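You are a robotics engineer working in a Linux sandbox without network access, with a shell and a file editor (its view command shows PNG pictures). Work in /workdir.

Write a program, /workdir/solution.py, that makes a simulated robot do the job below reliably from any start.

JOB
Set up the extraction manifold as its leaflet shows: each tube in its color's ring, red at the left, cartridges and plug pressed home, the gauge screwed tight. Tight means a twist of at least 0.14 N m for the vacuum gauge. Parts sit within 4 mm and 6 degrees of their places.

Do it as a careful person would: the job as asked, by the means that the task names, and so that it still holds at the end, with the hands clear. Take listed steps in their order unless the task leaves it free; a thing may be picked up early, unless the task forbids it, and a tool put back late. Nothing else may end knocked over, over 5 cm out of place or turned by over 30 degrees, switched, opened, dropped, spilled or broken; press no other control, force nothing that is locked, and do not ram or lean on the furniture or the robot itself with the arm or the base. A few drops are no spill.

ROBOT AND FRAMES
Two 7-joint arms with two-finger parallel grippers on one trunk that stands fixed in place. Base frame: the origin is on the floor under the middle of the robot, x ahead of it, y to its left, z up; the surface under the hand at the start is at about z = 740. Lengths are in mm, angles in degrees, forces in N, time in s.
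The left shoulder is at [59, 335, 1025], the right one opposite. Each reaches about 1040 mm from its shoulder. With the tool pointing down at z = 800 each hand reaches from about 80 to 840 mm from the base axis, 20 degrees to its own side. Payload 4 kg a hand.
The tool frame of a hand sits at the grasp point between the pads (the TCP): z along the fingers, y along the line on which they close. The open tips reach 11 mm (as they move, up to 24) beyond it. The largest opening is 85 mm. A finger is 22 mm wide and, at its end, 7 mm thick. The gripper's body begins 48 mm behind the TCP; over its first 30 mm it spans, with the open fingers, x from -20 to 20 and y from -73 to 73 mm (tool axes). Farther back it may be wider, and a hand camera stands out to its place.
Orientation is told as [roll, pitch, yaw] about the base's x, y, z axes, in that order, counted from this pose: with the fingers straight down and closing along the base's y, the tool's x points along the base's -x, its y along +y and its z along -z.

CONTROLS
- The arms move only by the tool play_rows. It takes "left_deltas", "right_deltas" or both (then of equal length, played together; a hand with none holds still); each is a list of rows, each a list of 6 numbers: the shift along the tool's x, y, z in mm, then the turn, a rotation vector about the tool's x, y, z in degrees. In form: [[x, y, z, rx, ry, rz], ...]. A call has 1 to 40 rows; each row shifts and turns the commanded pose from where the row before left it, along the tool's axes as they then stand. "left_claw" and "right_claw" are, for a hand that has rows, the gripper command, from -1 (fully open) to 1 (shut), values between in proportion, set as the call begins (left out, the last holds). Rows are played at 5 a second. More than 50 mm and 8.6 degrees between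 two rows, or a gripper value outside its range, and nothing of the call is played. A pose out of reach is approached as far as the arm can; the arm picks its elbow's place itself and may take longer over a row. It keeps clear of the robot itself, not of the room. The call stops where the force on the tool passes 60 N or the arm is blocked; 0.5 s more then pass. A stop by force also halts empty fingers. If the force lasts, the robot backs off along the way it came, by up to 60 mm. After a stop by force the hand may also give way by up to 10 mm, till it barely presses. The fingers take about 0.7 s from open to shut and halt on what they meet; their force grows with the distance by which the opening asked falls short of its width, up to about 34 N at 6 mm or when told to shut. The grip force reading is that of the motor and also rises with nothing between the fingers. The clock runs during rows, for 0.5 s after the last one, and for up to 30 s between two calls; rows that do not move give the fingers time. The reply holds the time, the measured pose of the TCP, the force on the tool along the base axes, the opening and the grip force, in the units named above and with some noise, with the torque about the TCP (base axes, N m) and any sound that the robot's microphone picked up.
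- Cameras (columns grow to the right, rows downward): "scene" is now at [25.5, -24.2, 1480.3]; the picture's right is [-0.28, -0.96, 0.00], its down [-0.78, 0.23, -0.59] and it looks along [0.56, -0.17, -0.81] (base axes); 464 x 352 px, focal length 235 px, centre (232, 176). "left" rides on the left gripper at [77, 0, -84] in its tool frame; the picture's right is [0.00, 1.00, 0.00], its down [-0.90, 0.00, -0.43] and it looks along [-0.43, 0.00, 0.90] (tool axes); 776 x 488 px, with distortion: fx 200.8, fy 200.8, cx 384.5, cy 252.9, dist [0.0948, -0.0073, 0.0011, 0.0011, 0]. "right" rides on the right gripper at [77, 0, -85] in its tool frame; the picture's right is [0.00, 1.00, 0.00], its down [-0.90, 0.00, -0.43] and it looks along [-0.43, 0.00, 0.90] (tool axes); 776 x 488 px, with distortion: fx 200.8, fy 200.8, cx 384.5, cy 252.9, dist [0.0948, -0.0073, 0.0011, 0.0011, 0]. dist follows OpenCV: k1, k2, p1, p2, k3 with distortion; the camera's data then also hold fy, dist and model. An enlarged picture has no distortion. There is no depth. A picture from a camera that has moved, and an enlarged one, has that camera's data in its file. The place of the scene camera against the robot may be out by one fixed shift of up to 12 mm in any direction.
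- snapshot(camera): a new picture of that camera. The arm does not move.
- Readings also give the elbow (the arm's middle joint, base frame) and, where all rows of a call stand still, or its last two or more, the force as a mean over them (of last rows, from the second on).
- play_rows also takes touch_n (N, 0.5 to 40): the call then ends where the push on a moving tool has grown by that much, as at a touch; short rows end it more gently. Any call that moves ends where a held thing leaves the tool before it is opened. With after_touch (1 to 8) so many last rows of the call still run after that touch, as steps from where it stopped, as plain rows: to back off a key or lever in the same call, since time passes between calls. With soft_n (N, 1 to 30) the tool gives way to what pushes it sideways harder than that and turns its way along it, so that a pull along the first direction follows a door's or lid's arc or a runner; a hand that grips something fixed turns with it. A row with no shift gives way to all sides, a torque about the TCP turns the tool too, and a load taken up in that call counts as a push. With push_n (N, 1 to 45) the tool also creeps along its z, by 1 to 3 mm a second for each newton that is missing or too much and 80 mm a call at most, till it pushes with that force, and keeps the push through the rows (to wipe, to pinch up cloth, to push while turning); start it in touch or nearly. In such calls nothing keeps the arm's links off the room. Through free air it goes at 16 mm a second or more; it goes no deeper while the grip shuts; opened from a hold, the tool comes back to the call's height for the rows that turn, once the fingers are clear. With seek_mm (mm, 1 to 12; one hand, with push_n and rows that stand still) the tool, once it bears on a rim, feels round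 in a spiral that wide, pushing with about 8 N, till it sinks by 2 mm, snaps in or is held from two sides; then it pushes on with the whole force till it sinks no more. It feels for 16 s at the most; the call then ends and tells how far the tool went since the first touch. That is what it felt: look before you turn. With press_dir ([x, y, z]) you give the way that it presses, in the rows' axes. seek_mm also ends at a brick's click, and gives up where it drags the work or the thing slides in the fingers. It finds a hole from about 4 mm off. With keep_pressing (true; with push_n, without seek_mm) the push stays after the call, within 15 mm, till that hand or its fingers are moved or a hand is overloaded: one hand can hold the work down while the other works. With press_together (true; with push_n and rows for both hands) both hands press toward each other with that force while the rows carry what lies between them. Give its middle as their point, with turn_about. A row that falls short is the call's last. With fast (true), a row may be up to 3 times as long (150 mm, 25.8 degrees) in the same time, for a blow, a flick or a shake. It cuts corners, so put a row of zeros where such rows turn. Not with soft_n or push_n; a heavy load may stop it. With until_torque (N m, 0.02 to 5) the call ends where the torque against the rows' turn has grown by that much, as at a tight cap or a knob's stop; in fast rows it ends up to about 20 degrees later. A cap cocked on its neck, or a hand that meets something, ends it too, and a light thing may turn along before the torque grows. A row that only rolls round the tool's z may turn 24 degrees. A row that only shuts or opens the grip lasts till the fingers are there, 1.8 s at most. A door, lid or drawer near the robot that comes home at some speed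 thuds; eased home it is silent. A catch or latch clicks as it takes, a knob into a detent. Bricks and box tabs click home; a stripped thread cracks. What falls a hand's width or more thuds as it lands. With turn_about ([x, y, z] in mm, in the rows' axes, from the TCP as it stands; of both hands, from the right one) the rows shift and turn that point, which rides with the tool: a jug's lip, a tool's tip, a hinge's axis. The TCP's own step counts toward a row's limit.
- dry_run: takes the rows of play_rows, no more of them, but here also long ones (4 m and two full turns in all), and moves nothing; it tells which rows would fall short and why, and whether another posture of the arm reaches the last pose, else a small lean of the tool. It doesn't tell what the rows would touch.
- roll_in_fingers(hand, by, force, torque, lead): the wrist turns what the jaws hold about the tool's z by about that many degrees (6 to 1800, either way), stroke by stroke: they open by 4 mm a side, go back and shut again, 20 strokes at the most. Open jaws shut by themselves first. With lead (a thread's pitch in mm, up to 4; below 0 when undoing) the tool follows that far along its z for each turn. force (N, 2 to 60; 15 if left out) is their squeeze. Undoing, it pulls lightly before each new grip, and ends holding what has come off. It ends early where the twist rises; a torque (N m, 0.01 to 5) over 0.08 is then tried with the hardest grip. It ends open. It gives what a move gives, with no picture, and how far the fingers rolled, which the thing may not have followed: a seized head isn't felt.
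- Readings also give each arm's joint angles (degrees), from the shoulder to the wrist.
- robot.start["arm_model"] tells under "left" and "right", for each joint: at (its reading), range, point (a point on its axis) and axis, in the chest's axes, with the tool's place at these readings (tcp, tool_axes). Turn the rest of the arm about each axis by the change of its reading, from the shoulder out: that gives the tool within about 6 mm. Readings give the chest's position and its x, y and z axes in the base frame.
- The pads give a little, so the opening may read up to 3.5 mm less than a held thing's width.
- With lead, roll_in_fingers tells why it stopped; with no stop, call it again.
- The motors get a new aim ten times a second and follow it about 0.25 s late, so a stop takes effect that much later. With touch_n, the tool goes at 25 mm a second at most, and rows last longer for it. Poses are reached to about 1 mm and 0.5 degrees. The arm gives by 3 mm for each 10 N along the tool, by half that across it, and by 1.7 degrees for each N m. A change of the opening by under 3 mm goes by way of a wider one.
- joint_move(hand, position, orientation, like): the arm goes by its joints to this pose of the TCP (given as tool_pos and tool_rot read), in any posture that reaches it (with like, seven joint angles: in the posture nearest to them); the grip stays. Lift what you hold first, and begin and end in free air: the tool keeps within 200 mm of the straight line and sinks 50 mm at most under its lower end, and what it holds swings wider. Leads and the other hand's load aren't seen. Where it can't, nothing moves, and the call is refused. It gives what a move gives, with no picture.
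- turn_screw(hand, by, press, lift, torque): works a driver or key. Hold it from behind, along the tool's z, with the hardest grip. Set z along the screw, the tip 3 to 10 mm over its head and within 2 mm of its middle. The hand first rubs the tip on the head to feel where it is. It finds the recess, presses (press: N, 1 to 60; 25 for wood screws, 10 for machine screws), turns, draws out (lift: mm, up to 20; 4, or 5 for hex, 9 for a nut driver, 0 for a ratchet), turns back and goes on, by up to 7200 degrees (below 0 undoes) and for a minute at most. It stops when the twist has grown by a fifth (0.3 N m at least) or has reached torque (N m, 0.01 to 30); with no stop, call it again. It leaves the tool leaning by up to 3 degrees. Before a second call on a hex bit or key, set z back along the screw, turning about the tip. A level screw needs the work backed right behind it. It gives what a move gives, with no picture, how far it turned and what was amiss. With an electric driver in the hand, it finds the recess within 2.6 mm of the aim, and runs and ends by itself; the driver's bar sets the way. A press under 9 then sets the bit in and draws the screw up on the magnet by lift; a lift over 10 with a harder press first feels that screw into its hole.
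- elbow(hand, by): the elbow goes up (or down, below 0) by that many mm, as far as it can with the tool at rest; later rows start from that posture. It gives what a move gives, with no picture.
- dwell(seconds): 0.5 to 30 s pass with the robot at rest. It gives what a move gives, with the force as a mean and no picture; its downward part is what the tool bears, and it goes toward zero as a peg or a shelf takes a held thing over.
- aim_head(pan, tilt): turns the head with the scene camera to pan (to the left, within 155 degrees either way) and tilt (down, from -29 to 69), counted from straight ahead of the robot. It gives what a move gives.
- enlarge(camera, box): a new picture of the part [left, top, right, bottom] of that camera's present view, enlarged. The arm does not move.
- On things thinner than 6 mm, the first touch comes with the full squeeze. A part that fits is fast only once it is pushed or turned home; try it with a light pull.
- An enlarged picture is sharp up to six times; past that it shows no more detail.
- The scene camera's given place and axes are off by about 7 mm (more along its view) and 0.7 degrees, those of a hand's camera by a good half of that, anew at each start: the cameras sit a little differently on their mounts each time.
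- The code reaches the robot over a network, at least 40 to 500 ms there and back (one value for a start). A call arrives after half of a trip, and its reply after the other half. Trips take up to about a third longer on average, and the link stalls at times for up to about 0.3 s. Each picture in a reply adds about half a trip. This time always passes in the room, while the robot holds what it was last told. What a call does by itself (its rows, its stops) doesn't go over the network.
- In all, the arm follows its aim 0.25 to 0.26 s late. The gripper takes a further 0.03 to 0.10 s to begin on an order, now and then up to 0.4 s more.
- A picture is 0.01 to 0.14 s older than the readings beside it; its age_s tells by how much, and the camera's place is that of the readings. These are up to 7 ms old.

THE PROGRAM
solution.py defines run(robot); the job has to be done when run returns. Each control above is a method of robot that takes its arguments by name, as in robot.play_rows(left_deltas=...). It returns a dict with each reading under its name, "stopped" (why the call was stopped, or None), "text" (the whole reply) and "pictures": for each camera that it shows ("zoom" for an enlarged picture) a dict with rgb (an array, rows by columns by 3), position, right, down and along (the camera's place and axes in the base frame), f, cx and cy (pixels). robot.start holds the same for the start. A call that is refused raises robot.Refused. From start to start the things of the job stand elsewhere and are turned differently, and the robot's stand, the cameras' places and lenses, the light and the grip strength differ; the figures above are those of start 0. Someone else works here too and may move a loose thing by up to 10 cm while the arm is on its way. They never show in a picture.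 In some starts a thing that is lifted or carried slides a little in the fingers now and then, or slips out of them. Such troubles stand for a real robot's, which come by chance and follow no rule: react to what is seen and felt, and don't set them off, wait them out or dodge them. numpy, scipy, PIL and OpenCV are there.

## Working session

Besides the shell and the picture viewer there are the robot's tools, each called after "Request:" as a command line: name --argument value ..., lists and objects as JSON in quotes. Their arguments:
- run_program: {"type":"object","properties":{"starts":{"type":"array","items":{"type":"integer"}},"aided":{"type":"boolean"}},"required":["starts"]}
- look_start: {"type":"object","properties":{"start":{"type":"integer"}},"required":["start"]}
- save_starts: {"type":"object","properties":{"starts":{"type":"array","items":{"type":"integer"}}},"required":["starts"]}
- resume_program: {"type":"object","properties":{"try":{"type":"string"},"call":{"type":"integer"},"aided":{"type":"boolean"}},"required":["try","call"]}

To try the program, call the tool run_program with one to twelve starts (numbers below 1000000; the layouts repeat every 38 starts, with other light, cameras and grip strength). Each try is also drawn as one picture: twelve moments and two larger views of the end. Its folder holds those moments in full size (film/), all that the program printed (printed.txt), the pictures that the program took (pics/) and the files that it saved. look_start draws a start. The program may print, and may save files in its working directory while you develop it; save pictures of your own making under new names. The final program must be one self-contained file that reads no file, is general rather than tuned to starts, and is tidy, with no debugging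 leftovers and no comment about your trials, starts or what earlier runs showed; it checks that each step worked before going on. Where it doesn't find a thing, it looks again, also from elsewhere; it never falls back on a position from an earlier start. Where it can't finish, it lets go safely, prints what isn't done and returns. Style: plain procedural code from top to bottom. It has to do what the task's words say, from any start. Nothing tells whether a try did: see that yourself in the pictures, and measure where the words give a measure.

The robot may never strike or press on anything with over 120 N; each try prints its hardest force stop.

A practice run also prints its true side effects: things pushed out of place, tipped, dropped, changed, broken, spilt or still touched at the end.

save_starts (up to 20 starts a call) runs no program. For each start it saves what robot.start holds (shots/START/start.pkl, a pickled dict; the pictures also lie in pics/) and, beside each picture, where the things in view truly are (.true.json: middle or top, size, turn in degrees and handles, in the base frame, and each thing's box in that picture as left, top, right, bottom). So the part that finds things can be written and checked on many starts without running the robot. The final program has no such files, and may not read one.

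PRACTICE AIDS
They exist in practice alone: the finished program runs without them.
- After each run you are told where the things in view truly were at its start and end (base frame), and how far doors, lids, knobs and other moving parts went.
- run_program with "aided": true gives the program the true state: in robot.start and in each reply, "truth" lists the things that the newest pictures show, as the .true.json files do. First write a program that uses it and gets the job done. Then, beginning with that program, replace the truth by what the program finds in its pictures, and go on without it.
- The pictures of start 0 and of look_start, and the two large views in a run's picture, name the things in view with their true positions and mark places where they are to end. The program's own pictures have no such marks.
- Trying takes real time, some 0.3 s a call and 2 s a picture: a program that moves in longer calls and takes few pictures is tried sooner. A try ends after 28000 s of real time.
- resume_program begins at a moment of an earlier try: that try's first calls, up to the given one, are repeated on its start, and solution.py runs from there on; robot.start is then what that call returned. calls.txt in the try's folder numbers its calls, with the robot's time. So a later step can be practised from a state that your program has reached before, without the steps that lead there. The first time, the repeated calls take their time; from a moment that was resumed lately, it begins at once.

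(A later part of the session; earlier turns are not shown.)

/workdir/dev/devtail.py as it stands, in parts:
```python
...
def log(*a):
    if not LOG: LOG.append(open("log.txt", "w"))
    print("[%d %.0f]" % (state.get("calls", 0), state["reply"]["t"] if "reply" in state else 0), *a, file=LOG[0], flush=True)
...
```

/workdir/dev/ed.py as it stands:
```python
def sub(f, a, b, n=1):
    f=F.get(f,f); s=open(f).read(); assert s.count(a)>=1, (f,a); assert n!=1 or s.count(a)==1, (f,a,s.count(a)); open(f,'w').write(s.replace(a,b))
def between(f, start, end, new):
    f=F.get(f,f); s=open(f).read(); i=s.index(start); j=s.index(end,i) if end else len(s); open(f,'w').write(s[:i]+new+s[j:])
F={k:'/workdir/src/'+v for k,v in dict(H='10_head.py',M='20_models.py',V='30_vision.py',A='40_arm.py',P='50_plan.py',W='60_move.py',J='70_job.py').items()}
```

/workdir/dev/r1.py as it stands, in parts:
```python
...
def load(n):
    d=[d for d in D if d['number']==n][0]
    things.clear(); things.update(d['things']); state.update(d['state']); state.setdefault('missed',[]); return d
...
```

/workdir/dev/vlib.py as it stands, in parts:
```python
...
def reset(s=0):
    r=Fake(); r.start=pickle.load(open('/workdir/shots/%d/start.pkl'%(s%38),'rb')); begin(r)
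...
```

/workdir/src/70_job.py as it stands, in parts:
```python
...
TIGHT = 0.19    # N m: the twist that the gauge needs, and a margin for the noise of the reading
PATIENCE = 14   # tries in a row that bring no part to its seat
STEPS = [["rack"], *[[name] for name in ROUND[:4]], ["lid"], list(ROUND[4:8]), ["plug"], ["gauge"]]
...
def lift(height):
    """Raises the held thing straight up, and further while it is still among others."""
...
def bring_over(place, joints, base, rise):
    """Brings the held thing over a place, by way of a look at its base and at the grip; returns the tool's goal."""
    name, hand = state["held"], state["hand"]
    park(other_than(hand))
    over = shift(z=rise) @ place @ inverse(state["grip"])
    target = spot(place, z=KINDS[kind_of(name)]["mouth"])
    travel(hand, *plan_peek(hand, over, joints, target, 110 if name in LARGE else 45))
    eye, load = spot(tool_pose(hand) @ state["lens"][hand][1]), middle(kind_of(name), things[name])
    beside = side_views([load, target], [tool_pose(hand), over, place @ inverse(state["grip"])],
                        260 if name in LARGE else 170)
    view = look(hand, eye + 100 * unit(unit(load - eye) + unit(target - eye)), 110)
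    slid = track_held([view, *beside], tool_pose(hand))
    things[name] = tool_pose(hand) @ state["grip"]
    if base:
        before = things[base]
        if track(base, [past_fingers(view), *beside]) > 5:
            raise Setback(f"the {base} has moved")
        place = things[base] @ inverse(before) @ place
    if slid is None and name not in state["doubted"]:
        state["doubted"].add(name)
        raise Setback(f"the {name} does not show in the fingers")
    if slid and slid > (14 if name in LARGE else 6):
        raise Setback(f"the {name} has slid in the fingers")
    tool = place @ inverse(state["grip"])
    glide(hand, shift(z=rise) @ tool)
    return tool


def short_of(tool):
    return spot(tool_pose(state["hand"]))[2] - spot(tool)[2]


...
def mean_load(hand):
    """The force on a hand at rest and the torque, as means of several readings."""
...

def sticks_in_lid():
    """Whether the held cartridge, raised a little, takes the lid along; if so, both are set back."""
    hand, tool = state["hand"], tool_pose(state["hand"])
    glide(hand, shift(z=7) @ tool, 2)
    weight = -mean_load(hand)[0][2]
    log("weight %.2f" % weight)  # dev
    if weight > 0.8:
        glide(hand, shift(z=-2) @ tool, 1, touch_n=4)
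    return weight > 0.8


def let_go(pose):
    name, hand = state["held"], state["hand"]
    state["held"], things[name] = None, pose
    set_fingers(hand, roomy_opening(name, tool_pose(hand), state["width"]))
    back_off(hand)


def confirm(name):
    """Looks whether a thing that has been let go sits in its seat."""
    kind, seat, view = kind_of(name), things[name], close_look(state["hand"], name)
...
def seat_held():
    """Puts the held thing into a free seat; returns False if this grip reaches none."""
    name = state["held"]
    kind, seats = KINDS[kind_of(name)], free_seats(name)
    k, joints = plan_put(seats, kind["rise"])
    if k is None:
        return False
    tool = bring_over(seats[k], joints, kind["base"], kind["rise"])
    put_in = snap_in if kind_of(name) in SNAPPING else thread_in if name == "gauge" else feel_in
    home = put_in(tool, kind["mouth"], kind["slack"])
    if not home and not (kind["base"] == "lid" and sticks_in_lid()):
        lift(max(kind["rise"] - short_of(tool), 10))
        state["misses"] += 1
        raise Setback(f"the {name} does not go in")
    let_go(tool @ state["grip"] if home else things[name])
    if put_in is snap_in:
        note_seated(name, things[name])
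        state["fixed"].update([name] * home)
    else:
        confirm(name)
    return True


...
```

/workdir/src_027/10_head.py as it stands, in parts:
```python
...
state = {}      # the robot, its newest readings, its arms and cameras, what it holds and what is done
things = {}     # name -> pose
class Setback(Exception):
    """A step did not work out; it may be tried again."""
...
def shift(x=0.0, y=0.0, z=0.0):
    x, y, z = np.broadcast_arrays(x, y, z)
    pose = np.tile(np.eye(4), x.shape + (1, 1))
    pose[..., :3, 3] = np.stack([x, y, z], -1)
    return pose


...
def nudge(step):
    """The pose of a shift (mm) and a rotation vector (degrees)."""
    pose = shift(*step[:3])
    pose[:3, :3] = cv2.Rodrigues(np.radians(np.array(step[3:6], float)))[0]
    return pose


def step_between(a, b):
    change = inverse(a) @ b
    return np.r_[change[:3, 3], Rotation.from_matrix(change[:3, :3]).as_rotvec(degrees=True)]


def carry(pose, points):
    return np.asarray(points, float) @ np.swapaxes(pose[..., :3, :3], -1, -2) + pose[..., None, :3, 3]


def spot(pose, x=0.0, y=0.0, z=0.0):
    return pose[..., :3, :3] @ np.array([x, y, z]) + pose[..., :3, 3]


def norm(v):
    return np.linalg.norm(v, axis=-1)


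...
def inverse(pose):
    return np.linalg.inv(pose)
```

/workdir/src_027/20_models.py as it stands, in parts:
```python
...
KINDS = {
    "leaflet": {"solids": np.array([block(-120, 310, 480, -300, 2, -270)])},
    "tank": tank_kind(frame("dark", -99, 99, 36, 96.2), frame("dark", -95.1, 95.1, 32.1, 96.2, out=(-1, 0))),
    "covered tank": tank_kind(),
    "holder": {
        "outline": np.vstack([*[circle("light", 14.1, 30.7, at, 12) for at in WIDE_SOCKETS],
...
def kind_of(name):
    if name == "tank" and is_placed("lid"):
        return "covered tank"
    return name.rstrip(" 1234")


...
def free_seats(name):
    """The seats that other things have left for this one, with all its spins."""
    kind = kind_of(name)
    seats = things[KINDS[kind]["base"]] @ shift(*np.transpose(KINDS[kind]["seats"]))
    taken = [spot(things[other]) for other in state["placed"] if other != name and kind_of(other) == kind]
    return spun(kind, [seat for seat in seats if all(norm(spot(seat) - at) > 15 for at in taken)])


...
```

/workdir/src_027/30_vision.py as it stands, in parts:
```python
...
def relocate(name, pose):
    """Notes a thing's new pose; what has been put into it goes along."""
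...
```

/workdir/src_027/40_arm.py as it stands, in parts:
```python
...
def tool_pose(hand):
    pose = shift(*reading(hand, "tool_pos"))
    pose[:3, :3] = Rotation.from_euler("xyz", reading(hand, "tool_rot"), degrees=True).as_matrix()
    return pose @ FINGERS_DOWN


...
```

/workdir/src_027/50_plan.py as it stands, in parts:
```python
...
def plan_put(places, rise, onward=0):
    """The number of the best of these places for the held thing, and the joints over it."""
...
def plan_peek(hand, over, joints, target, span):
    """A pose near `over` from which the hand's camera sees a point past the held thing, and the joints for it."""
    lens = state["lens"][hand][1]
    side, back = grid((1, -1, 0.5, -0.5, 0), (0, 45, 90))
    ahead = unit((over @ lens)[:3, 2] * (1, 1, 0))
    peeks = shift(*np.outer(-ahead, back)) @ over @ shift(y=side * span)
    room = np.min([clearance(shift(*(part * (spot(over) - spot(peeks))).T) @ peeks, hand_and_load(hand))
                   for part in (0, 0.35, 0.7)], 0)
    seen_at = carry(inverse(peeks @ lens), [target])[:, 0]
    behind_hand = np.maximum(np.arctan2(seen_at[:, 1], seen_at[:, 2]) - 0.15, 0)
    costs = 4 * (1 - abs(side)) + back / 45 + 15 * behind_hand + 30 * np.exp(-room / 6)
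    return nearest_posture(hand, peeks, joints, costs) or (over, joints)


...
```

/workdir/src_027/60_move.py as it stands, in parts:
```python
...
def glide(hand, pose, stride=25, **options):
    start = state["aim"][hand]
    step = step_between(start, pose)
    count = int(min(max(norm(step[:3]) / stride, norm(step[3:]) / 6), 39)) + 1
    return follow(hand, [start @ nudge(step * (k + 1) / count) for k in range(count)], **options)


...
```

```bash
cd /workdir; export OMP_NUM_THREADS=1 OPENBLAS_NUM_THREADS=1; cat dev/sh.py dev/r1.py dev/vlib.py; ls runs/027_start57/pics | head -3; python dev/sh.py 027_start57 241 242; grep -h "track lid \[\[[^]]*\], \[" runs/027_*/log.txt | awk '{print $5,$6,$7,$8}' | sort | head -30
```

```text
# sh.py run n1 n2 ... : overlays of fits, montage -> /tmp/m.png ; prints truth vs belief
exec(open('/workdir/dev/r1.py').read())
ims=[]
for a in sys.argv[2:]:
    n=int(a); v,d=viewof(n)
    items=[(("held "*(nm==state["held"]))+kind_of(nm),p) for nm,p in d['fits']]
    im=overlay(v,items); cv2.putText(im,str(n),(5,20),0,0.7,(255,255,0),2); ims.append(im)
H=max(i.shape[0] for i in ims); W=max(i.shape[1] for i in ims); cols=2 if len(ims)>1 else 1
out=np.zeros((H*((len(ims)+cols-1)//cols),W*cols,3),np.uint8)
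for k,i in enumerate(ims): out[k//cols*H:k//cols*H+i.shape[0],k%cols*W:k%cols*W+i.shape[1]]=i
Image.fromarray(out).save('/tmp/m.png'); print(out.shape)
exec(open('/workdir/dev/vlib.py').read())
run=sys.argv[1]
D=pickle.load(open('/workdir/runs/%s/dumps.pkl'%run,'rb'))
reset(int(run.split('start')[1]))
def load(n):
    d=[d for d in D if d['number']==n][0]
    things.clear(); things.update(d['things']); state.update(d['state']); state.setdefault('missed',[]); return d
def pics(n):
    return [f for f in sorted(glob.glob('/workdir/runs/%s/pics/*.png'%run))]
def viewof(n):
    d=load(n); k=[x['number'] for x in D].index(n)
    fs=[f for f in sorted(glob.glob('/workdir/runs/%s/pics/*zoom*.png'%run))]
    v=loadview(fs[k],d['hand']); v['number']=n
    state['reply']=dict(state['reply']); 
    h=d['hand']; state['reply'][h+'_tool_pos']=spot(d['tool']); state['reply'][h+'_tool_rot']=Rotation.from_matrix((d['tool']@FINGERS_DOWN)[:3,:3]).as_euler('xyz',degrees=True); state['reply'][h+'_gripper_width']=d['opening']
    return v,d
import sys,glob,json,pickle,time
sys.path.insert(0,'/workdir')
from dev.truth import truth
from PIL import Image
for f in sorted(glob.glob('/workdir/src/*.py')): exec(compile(open(f).read(),f,'exec'))
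np.set_printoptions(suppress=True,precision=2,linewidth=200)
VERBOSE=[False]
def log(*a):
    if VERBOSE[0]: print(*a)
def note_fit(*a): pass
def loadview(f,hand):
    d=json.load(open(f[:-4]+'.json')); d['rgb']=np.array(Image.open(f).convert('RGB')); v=new_view(hand,d); v['rgb']=d['rgb']; v['file']=f; v['number']=0; return v
def survey_views(s): return [loadview(f,'right' if i<4 else 'left') for i,f in enumerate(sorted(glob.glob('/workdir/data/s%d/*.png'%s)))]
class Fake: pass
def reset(s=0):
    r=Fake(); r.start=pickle.load(open('/workdir/shots/%d/start.pkl'%(s%38),'rb')); begin(r)
def overlay(view,items,scale=1,dots=True):
    im=cv2.resize(view['rgb'],None,fx=scale,fy=scale,interpolation=cv2.INTER_CUBIC)
    for kind,pose in items if dots else []:
        e=find_edges(KINDS[kind]['outline'],pose,view,2.0); _,p,_,_,_,sh=trace(KINDS[kind]['outline'],pose,view)
        for u,w in zip(p[sh],e['hits']):
            good=w>.4
            cv2.circle(im,tuple(np.round(((u+.5)*scale-.5)*16).astype(int)),22,(0,255,0) if good else (255,0,255),-1,cv2.LINE_AA,4)
    return im
def patch(view,items,centre,rad,size=260,dots=True):
    px,d,_=project(view,np.array(centre,float)); r=rad*view['f']/d; k=size/(2*r)
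    M=np.array([[k,0,size/2-k*px[0]],[0,k,size/2-k*px[1]]]); im=cv2.warpAffine(view['rgb'],M,(size,size),flags=cv2.INTER_CUBIC)
    for kind,pose in items if dots else []:
        e=find_edges(KINDS[kind]['outline'],pose,view,2.0); _,p,_,_,_,sh=trace(KINDS[kind]['outline'],pose,view)
        for u,w in zip(p[sh],e['hits']):
            good=w>.4
            cv2.circle(im,tuple(np.round((M@np.r_[u,1])*16).astype(int)),20,(0,255,0) if good else (255,0,255),-1,cv2.LINE_AA,4)
    return im
STARTS=[3,6,8,12,15,17,22,26,27,30]
000_left.json
000_left.png
000_right.json
(487, 1552, 3)
[[0.0, 0.01], [0.16, 0.46]]
[[0.0, 0.01], [0.97, 0.46]]
[[0.0, 0.0], [0.91, 0.3]]
[[0.0, 0.0], [0.92, 0.89]]
[[0.0, 0.0], [0.95, 0.54]]
[[0.0, 0.0], [0.97, 0.58]]
[[0.0, 0.0], [0.98, 0.4]]
[[0.0, 0.0], [1.07, 0.75]]
[[0.0, 0.0], [1.08, 0.68]]
[[0.06, 0.02], [0.97, 0.81]]
[[0.07, 0.07], [1.05, 0.52]]
[[0.17, 0.08], [0.98, 0.81]]
[[0.23, 0.15], [1.1, 0.58]]
[[0.32, 0.18], [1.01, 0.69]]
[[0.4, 0.12], [0.86, 0.41]]
[[0.44, 0.25], [1.03, 0.65]]
[[0.48, 0.15], [1.06, 0.65]]
[[0.51, 0.25], [0.76, 0.62]]
[[0.61, 0.54], [0.94, 0.68]]
[[0.66, 0.54], [0.95, 0.66]]
[[0.73, 0.64], [0.44, 0.27]]
[[0.78, 0.46], [1.01, 0.51]]
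[[0.78, 0.95], [0.88, 0.88]]
[[0.82, 0.31], [0.96, 0.7]]
[[0.85, 0.67], [0.99, 0.68]]
[[0.86, 0.43], [0.96, 0.68]]
[[0.89, 0.56], [1.05, 0.65]]
[[0.89, 0.82], [0.94, 1.0]]
[[0.9, 0.35], [0.99, 0.96]]
[[0.92, 0.37], [0.94, 1.0]]
```

View /tmp/m.png

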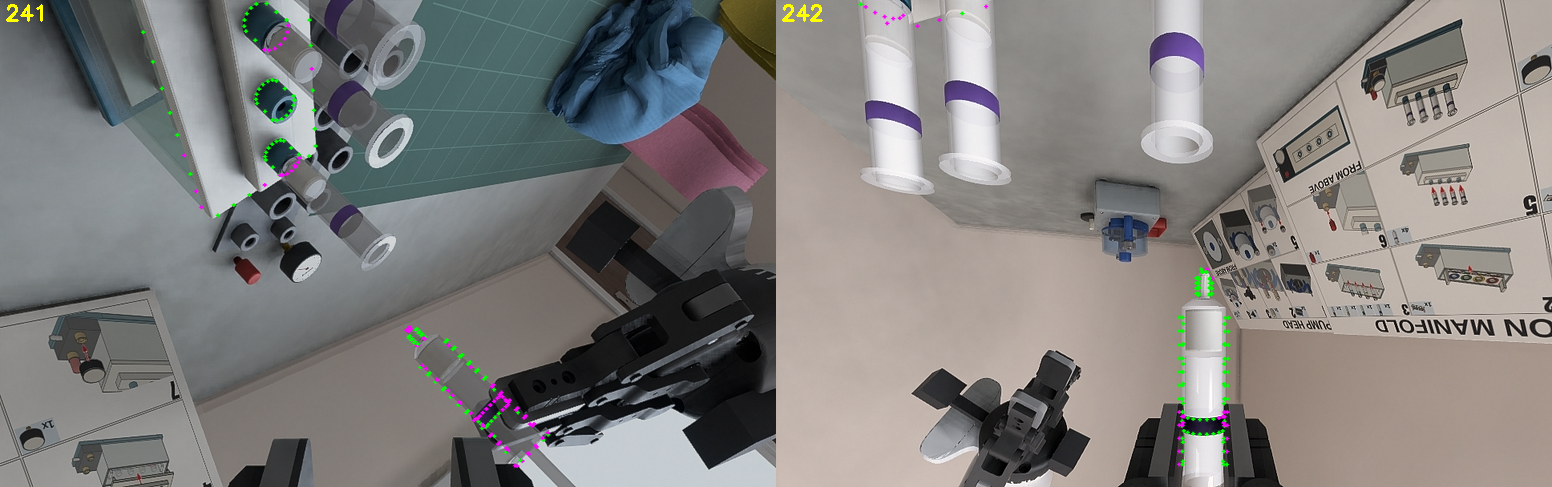

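```bash
cd /workdir; export OMP_NUM_THREADS=1 OPENBLAS_NUM_THREADS=1; cat > /tmp/e.py <<'EOF'
exec(open('/workdir/dev/ed.py').read())
sub('P','''    behind_hand = np.maximum(np.arctan2(seen_at[:, 1], seen_at[:, 2]) - 0.15, 0)
    costs = 4 * (1 - abs(side)) + back / 45 + 15 * behind_hand + 30 * np.exp(-room / 6)
''','''    dip = np.arctan2(seen_at[:, 1], seen_at[:, 2])
    out_of_sight = np.abs(dip - dip.clip(-0.5, 0.15))       # beyond the picture's top, or behind the hand
    costs = 4 * (1 - abs(side)) + back / 45 + 15 * out_of_sight + 30 * np.exp(-room / 6)
''')
sub('J','''            raise Setback(f"the {base} has moved")
        place =''','''            raise Setback(f"the {base} has moved")
        relocate(base, before @ nudge(NEW_LOOK * step_between(before, things[base])))
        place =''')
sub('J','''PATIENCE = 14 ''','''NEW_LOOK = 0.4  # how much a new look counts against all earlier ones, for a thing that has stayed in its place
PATIENCE = 14 ''')
between('J','def sticks_in_lid','def let_go','''def sticks_in_lid():
    """Whether the held cartridge, raised a little, takes the lid along; if so, both are set back."""
    hand, tool = state["hand"], tool_pose(state["hand"])
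    glide(hand, shift(z=7) @ tool, 2)
    weight = -mean_load(hand)[0][2]
    log("weight %.2f" % weight)  # dev
    if weight > 0.8:
        glide(hand, shift(z=-2) @ tool, 1, touch_n=4)
    return weight > 0.8


def withdraw(tool, mouth, rise):
    """Takes the held thing back by the way it came: up to the rim, across to where it landed, and away."""
    hand, height = state["hand"], max(short_of(tool), mouth) + 1
    glide(hand, shift(z=height - short_of(tool)) @ tool_pose(hand), 4)
    glide(hand, shift(z=height) @ tool, 2)
    lift(max(rise - height, 10))


''')
sub('J','''    if not home and not (kind["base"] == "lid" and sticks_in_lid()):
        lift(max(kind["rise"] - short_of(tool), 10))
''','''    if not home and not (kind["base"] == "lid" and short_of(tool) < kind["mouth"] - 3 and sticks_in_lid()):
        withdraw(tool, kind["mouth"], kind["rise"])
''')
EOF
python /tmp/e.py; cat dev/p1.py | head -60; cat dev/build.py
```

```text
exec(open('/workdir/dev/vlib.py').read())
import os
for s in map(int,sys.argv[1:]):
    reset(s); t=time.time(); f='data/world%d.pkl'%s
    if os.path.exists(f): things.update(pickle.load(open(f,'rb'))); miss=[]
    else:
        V=survey_views(s); calibrate(V); search_leaflet(V); miss=refresh(V); pickle.dump(things,open(f,'wb'))
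    line='%d miss %s %.0fs:'%(s,miss,time.time()-t); t=time.time()
    for names in STEPS:
        for _ in names:
            todo=[n for n in names if not is_placed(n) and n in things]
            if not todo: continue
            plans=[plan_pick(n,free_seats(n),KINDS[kind_of(n)]['rise']) for n in todo]; p=min(plans,key=lambda p:p['cost'])
            if leaning_on(todo[0]): line+=" LEAN%.1f"%choose_pick(todo)["cost"]
            if p['cost']==np.inf:
                n=todo[0]; pl,on=waiting_places(n); p=plan_pick(n,pl,60,on); line+=' %s:INF(%.1f)'%(n[:3],p['cost']); things[n]=free_seats(n)[0]; state['placed'].append(n); continue
            n=p['name']; state.update(held=n,hand=p['hand'],width=p['width'],grip=inverse(p['tool'])@things[n])
            seats=free_seats(n); k,j=plan_put(seats,KINDS[kind_of(n)]['rise']); a=state['grip'][:3,2]
            line+=' %s:%s%.1f/%d'%(n[:3],p['hand'][0],p['cost'],round(np.degrees(np.arctan2(a[0],-a[2]))))+('F' if p['width']==22 else '')
            things[n]=seats[k]; state['held']=None; state['placed'].append(n)
    try: h,tool,j,a=plan_strokes(); line+=' screw:%s%d/%.0f'%(h[0],a,180-tilt_of(tool))
    except Setback: line+=' NOSCREW'
    print(line,'%.0fs'%(time.time()-t),flush=True)
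import sys,glob,re
s=''.join(open(f).read() for f in sorted(glob.glob('/workdir/src/*.py')))
if 'final' in sys.argv: s=''.join(l for l in s.splitlines(True) if not l.rstrip().endswith('# dev'))
else: s+=open('/workdir/dev/devtail.py').read()
compile(s,'solution.py','exec'); open('/workdir/solution.py','w').write(s); print(len(s.splitlines()),'lines')
```

```bash
cd /workdir; export OMP_NUM_THREADS=1 OPENBLAS_NUM_THREADS=1; cat > /tmp/pk.py <<'EOF'
exec(open('/workdir/dev/vlib.py').read())
for r in sorted(glob.glob('/workdir/runs/027_*')):
    D=pickle.load(open(r+'/dumps.pkl','rb')); reset(int(r.split('start')[1])); line=r[-7:]
    for d in D:
        st=d['state']
        if not st['held'] or d['hand']!=st['hand'] or kind_of(st['held']) not in ('cartridge','plug','gauge'): continue
        things.clear(); things.update(d['things']); state.update(st); h=d['hand']
        state['reply']=dict(state['reply']); state['reply'][h+'_joint angles']=d['joints']; state['reply'][h+'_gripper_width']=d['opening']
        name=st['held']; kind=KINDS[kind_of(name)]
        if kind['base'] not in things: continue
        seats=free_seats(name); k,j=plan_put(seats,kind['rise'])
        if k is None: continue
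        over=shift(z=kind['rise'])@seats[k]@inverse(state['grip']); target=spot(seats[k],z=kind['mouth'])
        pose,jj=plan_peek(h,over,j,target,45)
        def dip(p):
            s=carry(inverse(p@state['lens'][h][1]),[target])[0]; return np.arctan2(s[1],s[2])
        line+=' | %s %.2f>%.2f (%.0f)'%(name[0],dip(d['tool']),dip(pose),norm(spot(pose)-spot(over)))
    print(line)
EOF
python /tmp/pk.py
```

```text
start45 | c -0.52>-0.52 (45) | c -0.52>-0.52 (45) | c -0.52>-0.52 (45) | c -0.85>-0.59 (101) | p -0.19>-0.19 (45) | g -0.17>-0.17 (45)
start48 | c -0.43>-0.52 (45) | c -0.52>-0.52 (45) | c -0.85>-0.59 (101) | c -0.63>-0.49 (64) | p -0.14>-0.13 (45) | g -0.11>-0.11 (45)
start51 | c -0.46>-0.52 (45) | c -0.75>-0.49 (101) | c 0.21>0.21 (101) | c -1.17>-1.02 (64) | p 0.10>0.10 (64) | g 0.01>0.01 (0)
start54 | c -0.75>-0.49 (101) | c -0.73>-0.50 (101) | c 0.12>0.12 (64) | c -1.10>-0.84 (101) | p -0.24>-0.24 (45) | g -0.17>-0.17 (45)
start55 | c -0.43>-0.52 (45) | c -1.24>-0.96 (101) | c -0.63>-0.48 (64) | c -0.84>-0.59 (101) | p 0.02>0.02 (0) | g -0.33>-0.33 (45)
start56 | c -0.53>-0.53 (45) | c -0.75>-0.49 (101) | c -0.96>-0.71 (101) | c -0.70>-0.70 (45) | p -0.13>-0.14 (45) | g -0.11>-0.11 (45)
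start57 | c -0.57>-0.53 (45) | c -0.57>-0.53 (45) | c -0.74>-0.49 (101) | c -0.85>-0.60 (101) | c -0.84>-0.59 (101)
start58 | c -0.53>-0.53 (45) | c -0.53>-0.53 (45) | c -0.63>-0.49 (64) | c -0.69>-0.55 (64) | p 0.03>0.03 (45) | g -0.27>-0.26 (45)
start59 | c -0.53>-0.53 (45) | c -0.52>-0.53 (45) | c -0.75>-0.49 (101) | c -1.20>-0.92 (101) | p -0.23>-0.23 (45) | g -0.07>-0.07 (64)
start60 | c -0.49>-0.52 (45) | c -0.75>-0.60 (64) | c -0.97>-0.81 (64) | c -0.67>-0.52 (64) | p -0.08>-0.08 (45) | g -0.17>-0.16 (45)
start61 | c -0.25>-0.28 (45) | c -0.31>-0.28 (45) | c -0.96>-0.71 (101) | c -1.19>-0.91 (101) | p -0.30>-0.30 (45) | g -0.26>-0.26 (45)
start62 | c -0.53>-0.53 (45) | c -0.52>-0.53 (45) | c -0.85>-0.71 (64) | c 0.27>0.27 (101) | p -0.08>-0.08 (45) | g -0.18>-0.18 (45)
```

```bash
cd /workdir; export OMP_NUM_THREADS=1 OPENBLAS_NUM_THREADS=1; cat > /tmp/e.py <<'EOF'
exec(open('/workdir/dev/ed.py').read())
sub('P','(0, 45, 90))\n    ahead','(0, 45, 90, 135))\n    ahead')
EOF
python /tmp/e.py; python /tmp/pk.py | cut -c1-130; python dev/build.py; cp -r src src_028
```

```text
start45 | c -0.52>-0.52 (45) | c -0.52>-0.52 (45) | c -0.52>-0.52 (45) | c -0.85>-0.59 (101) | p -0.19>-0.19 (45) | g -0.17>-0.17 
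start48 | c -0.43>-0.52 (45) | c -0.52>-0.52 (45) | c -0.85>-0.59 (101) | c -0.63>-0.49 (64) | p -0.14>-0.13 (45) | g -0.11>-0.11 
start51 | c -0.46>-0.52 (45) | c -0.75>-0.49 (101) | c 0.21>0.21 (101) | c -1.17>-1.02 (64) | p 0.10>0.10 (64) | g 0.01>0.01 (0)
start54 | c -0.75>-0.49 (101) | c -0.73>-0.50 (101) | c 0.12>0.12 (64) | c -1.10>-0.84 (101) | p -0.24>-0.24 (45) | g -0.17>-0.17 
start55 | c -0.43>-0.52 (45) | c -1.24>-0.96 (101) | c -0.63>-0.48 (64) | c -0.84>-0.59 (101) | p 0.02>0.02 (0) | g -0.33>-0.33 (4
start56 | c -0.53>-0.53 (45) | c -0.75>-0.49 (101) | c -0.96>-0.71 (101) | c -0.70>-0.70 (45) | p -0.13>-0.14 (45) | g -0.11>-0.11
start57 | c -0.57>-0.53 (45) | c -0.57>-0.53 (45) | c -0.74>-0.49 (101) | c -0.85>-0.60 (101) | c -0.84>-0.59 (101)
start58 | c -0.53>-0.53 (45) | c -0.53>-0.53 (45) | c -0.63>-0.49 (64) | c -0.69>-0.55 (64) | p 0.03>0.03 (45) | g -0.27>-0.26 (45
start59 | c -0.53>-0.53 (45) | c -0.52>-0.53 (45) | c -0.75>-0.49 (101) | c -1.20>-0.92 (101) | p -0.23>-0.23 (45) | g -0.07>-0.07
start60 | c -0.49>-0.52 (45) | c -0.75>-0.60 (64) | c -0.97>-0.81 (64) | c -0.67>-0.52 (64) | p -0.08>-0.08 (45) | g -0.17>-0.16 (
start61 | c -0.25>-0.28 (45) | c -0.31>-0.28 (45) | c -0.96>-0.71 (101) | c -1.19>-0.91 (101) | p -0.30>-0.30 (45) | g -0.26>-0.26
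start62 | c -0.53>-0.53 (45) | c -0.52>-0.53 (45) | c -0.85>-0.71 (64) | c 0.27>0.27 (101) | p -0.08>-0.08 (45) | g -0.18>-0.18 (4
1879 lines
```

```bash
cd /workdir; sed -i 's/(0, 45, 90, 135))/(0, 45, 90))/' src/50_plan.py; python dev/build.py; rm -rf src_028; cp -r src src_028
```

```text
1879 lines
```

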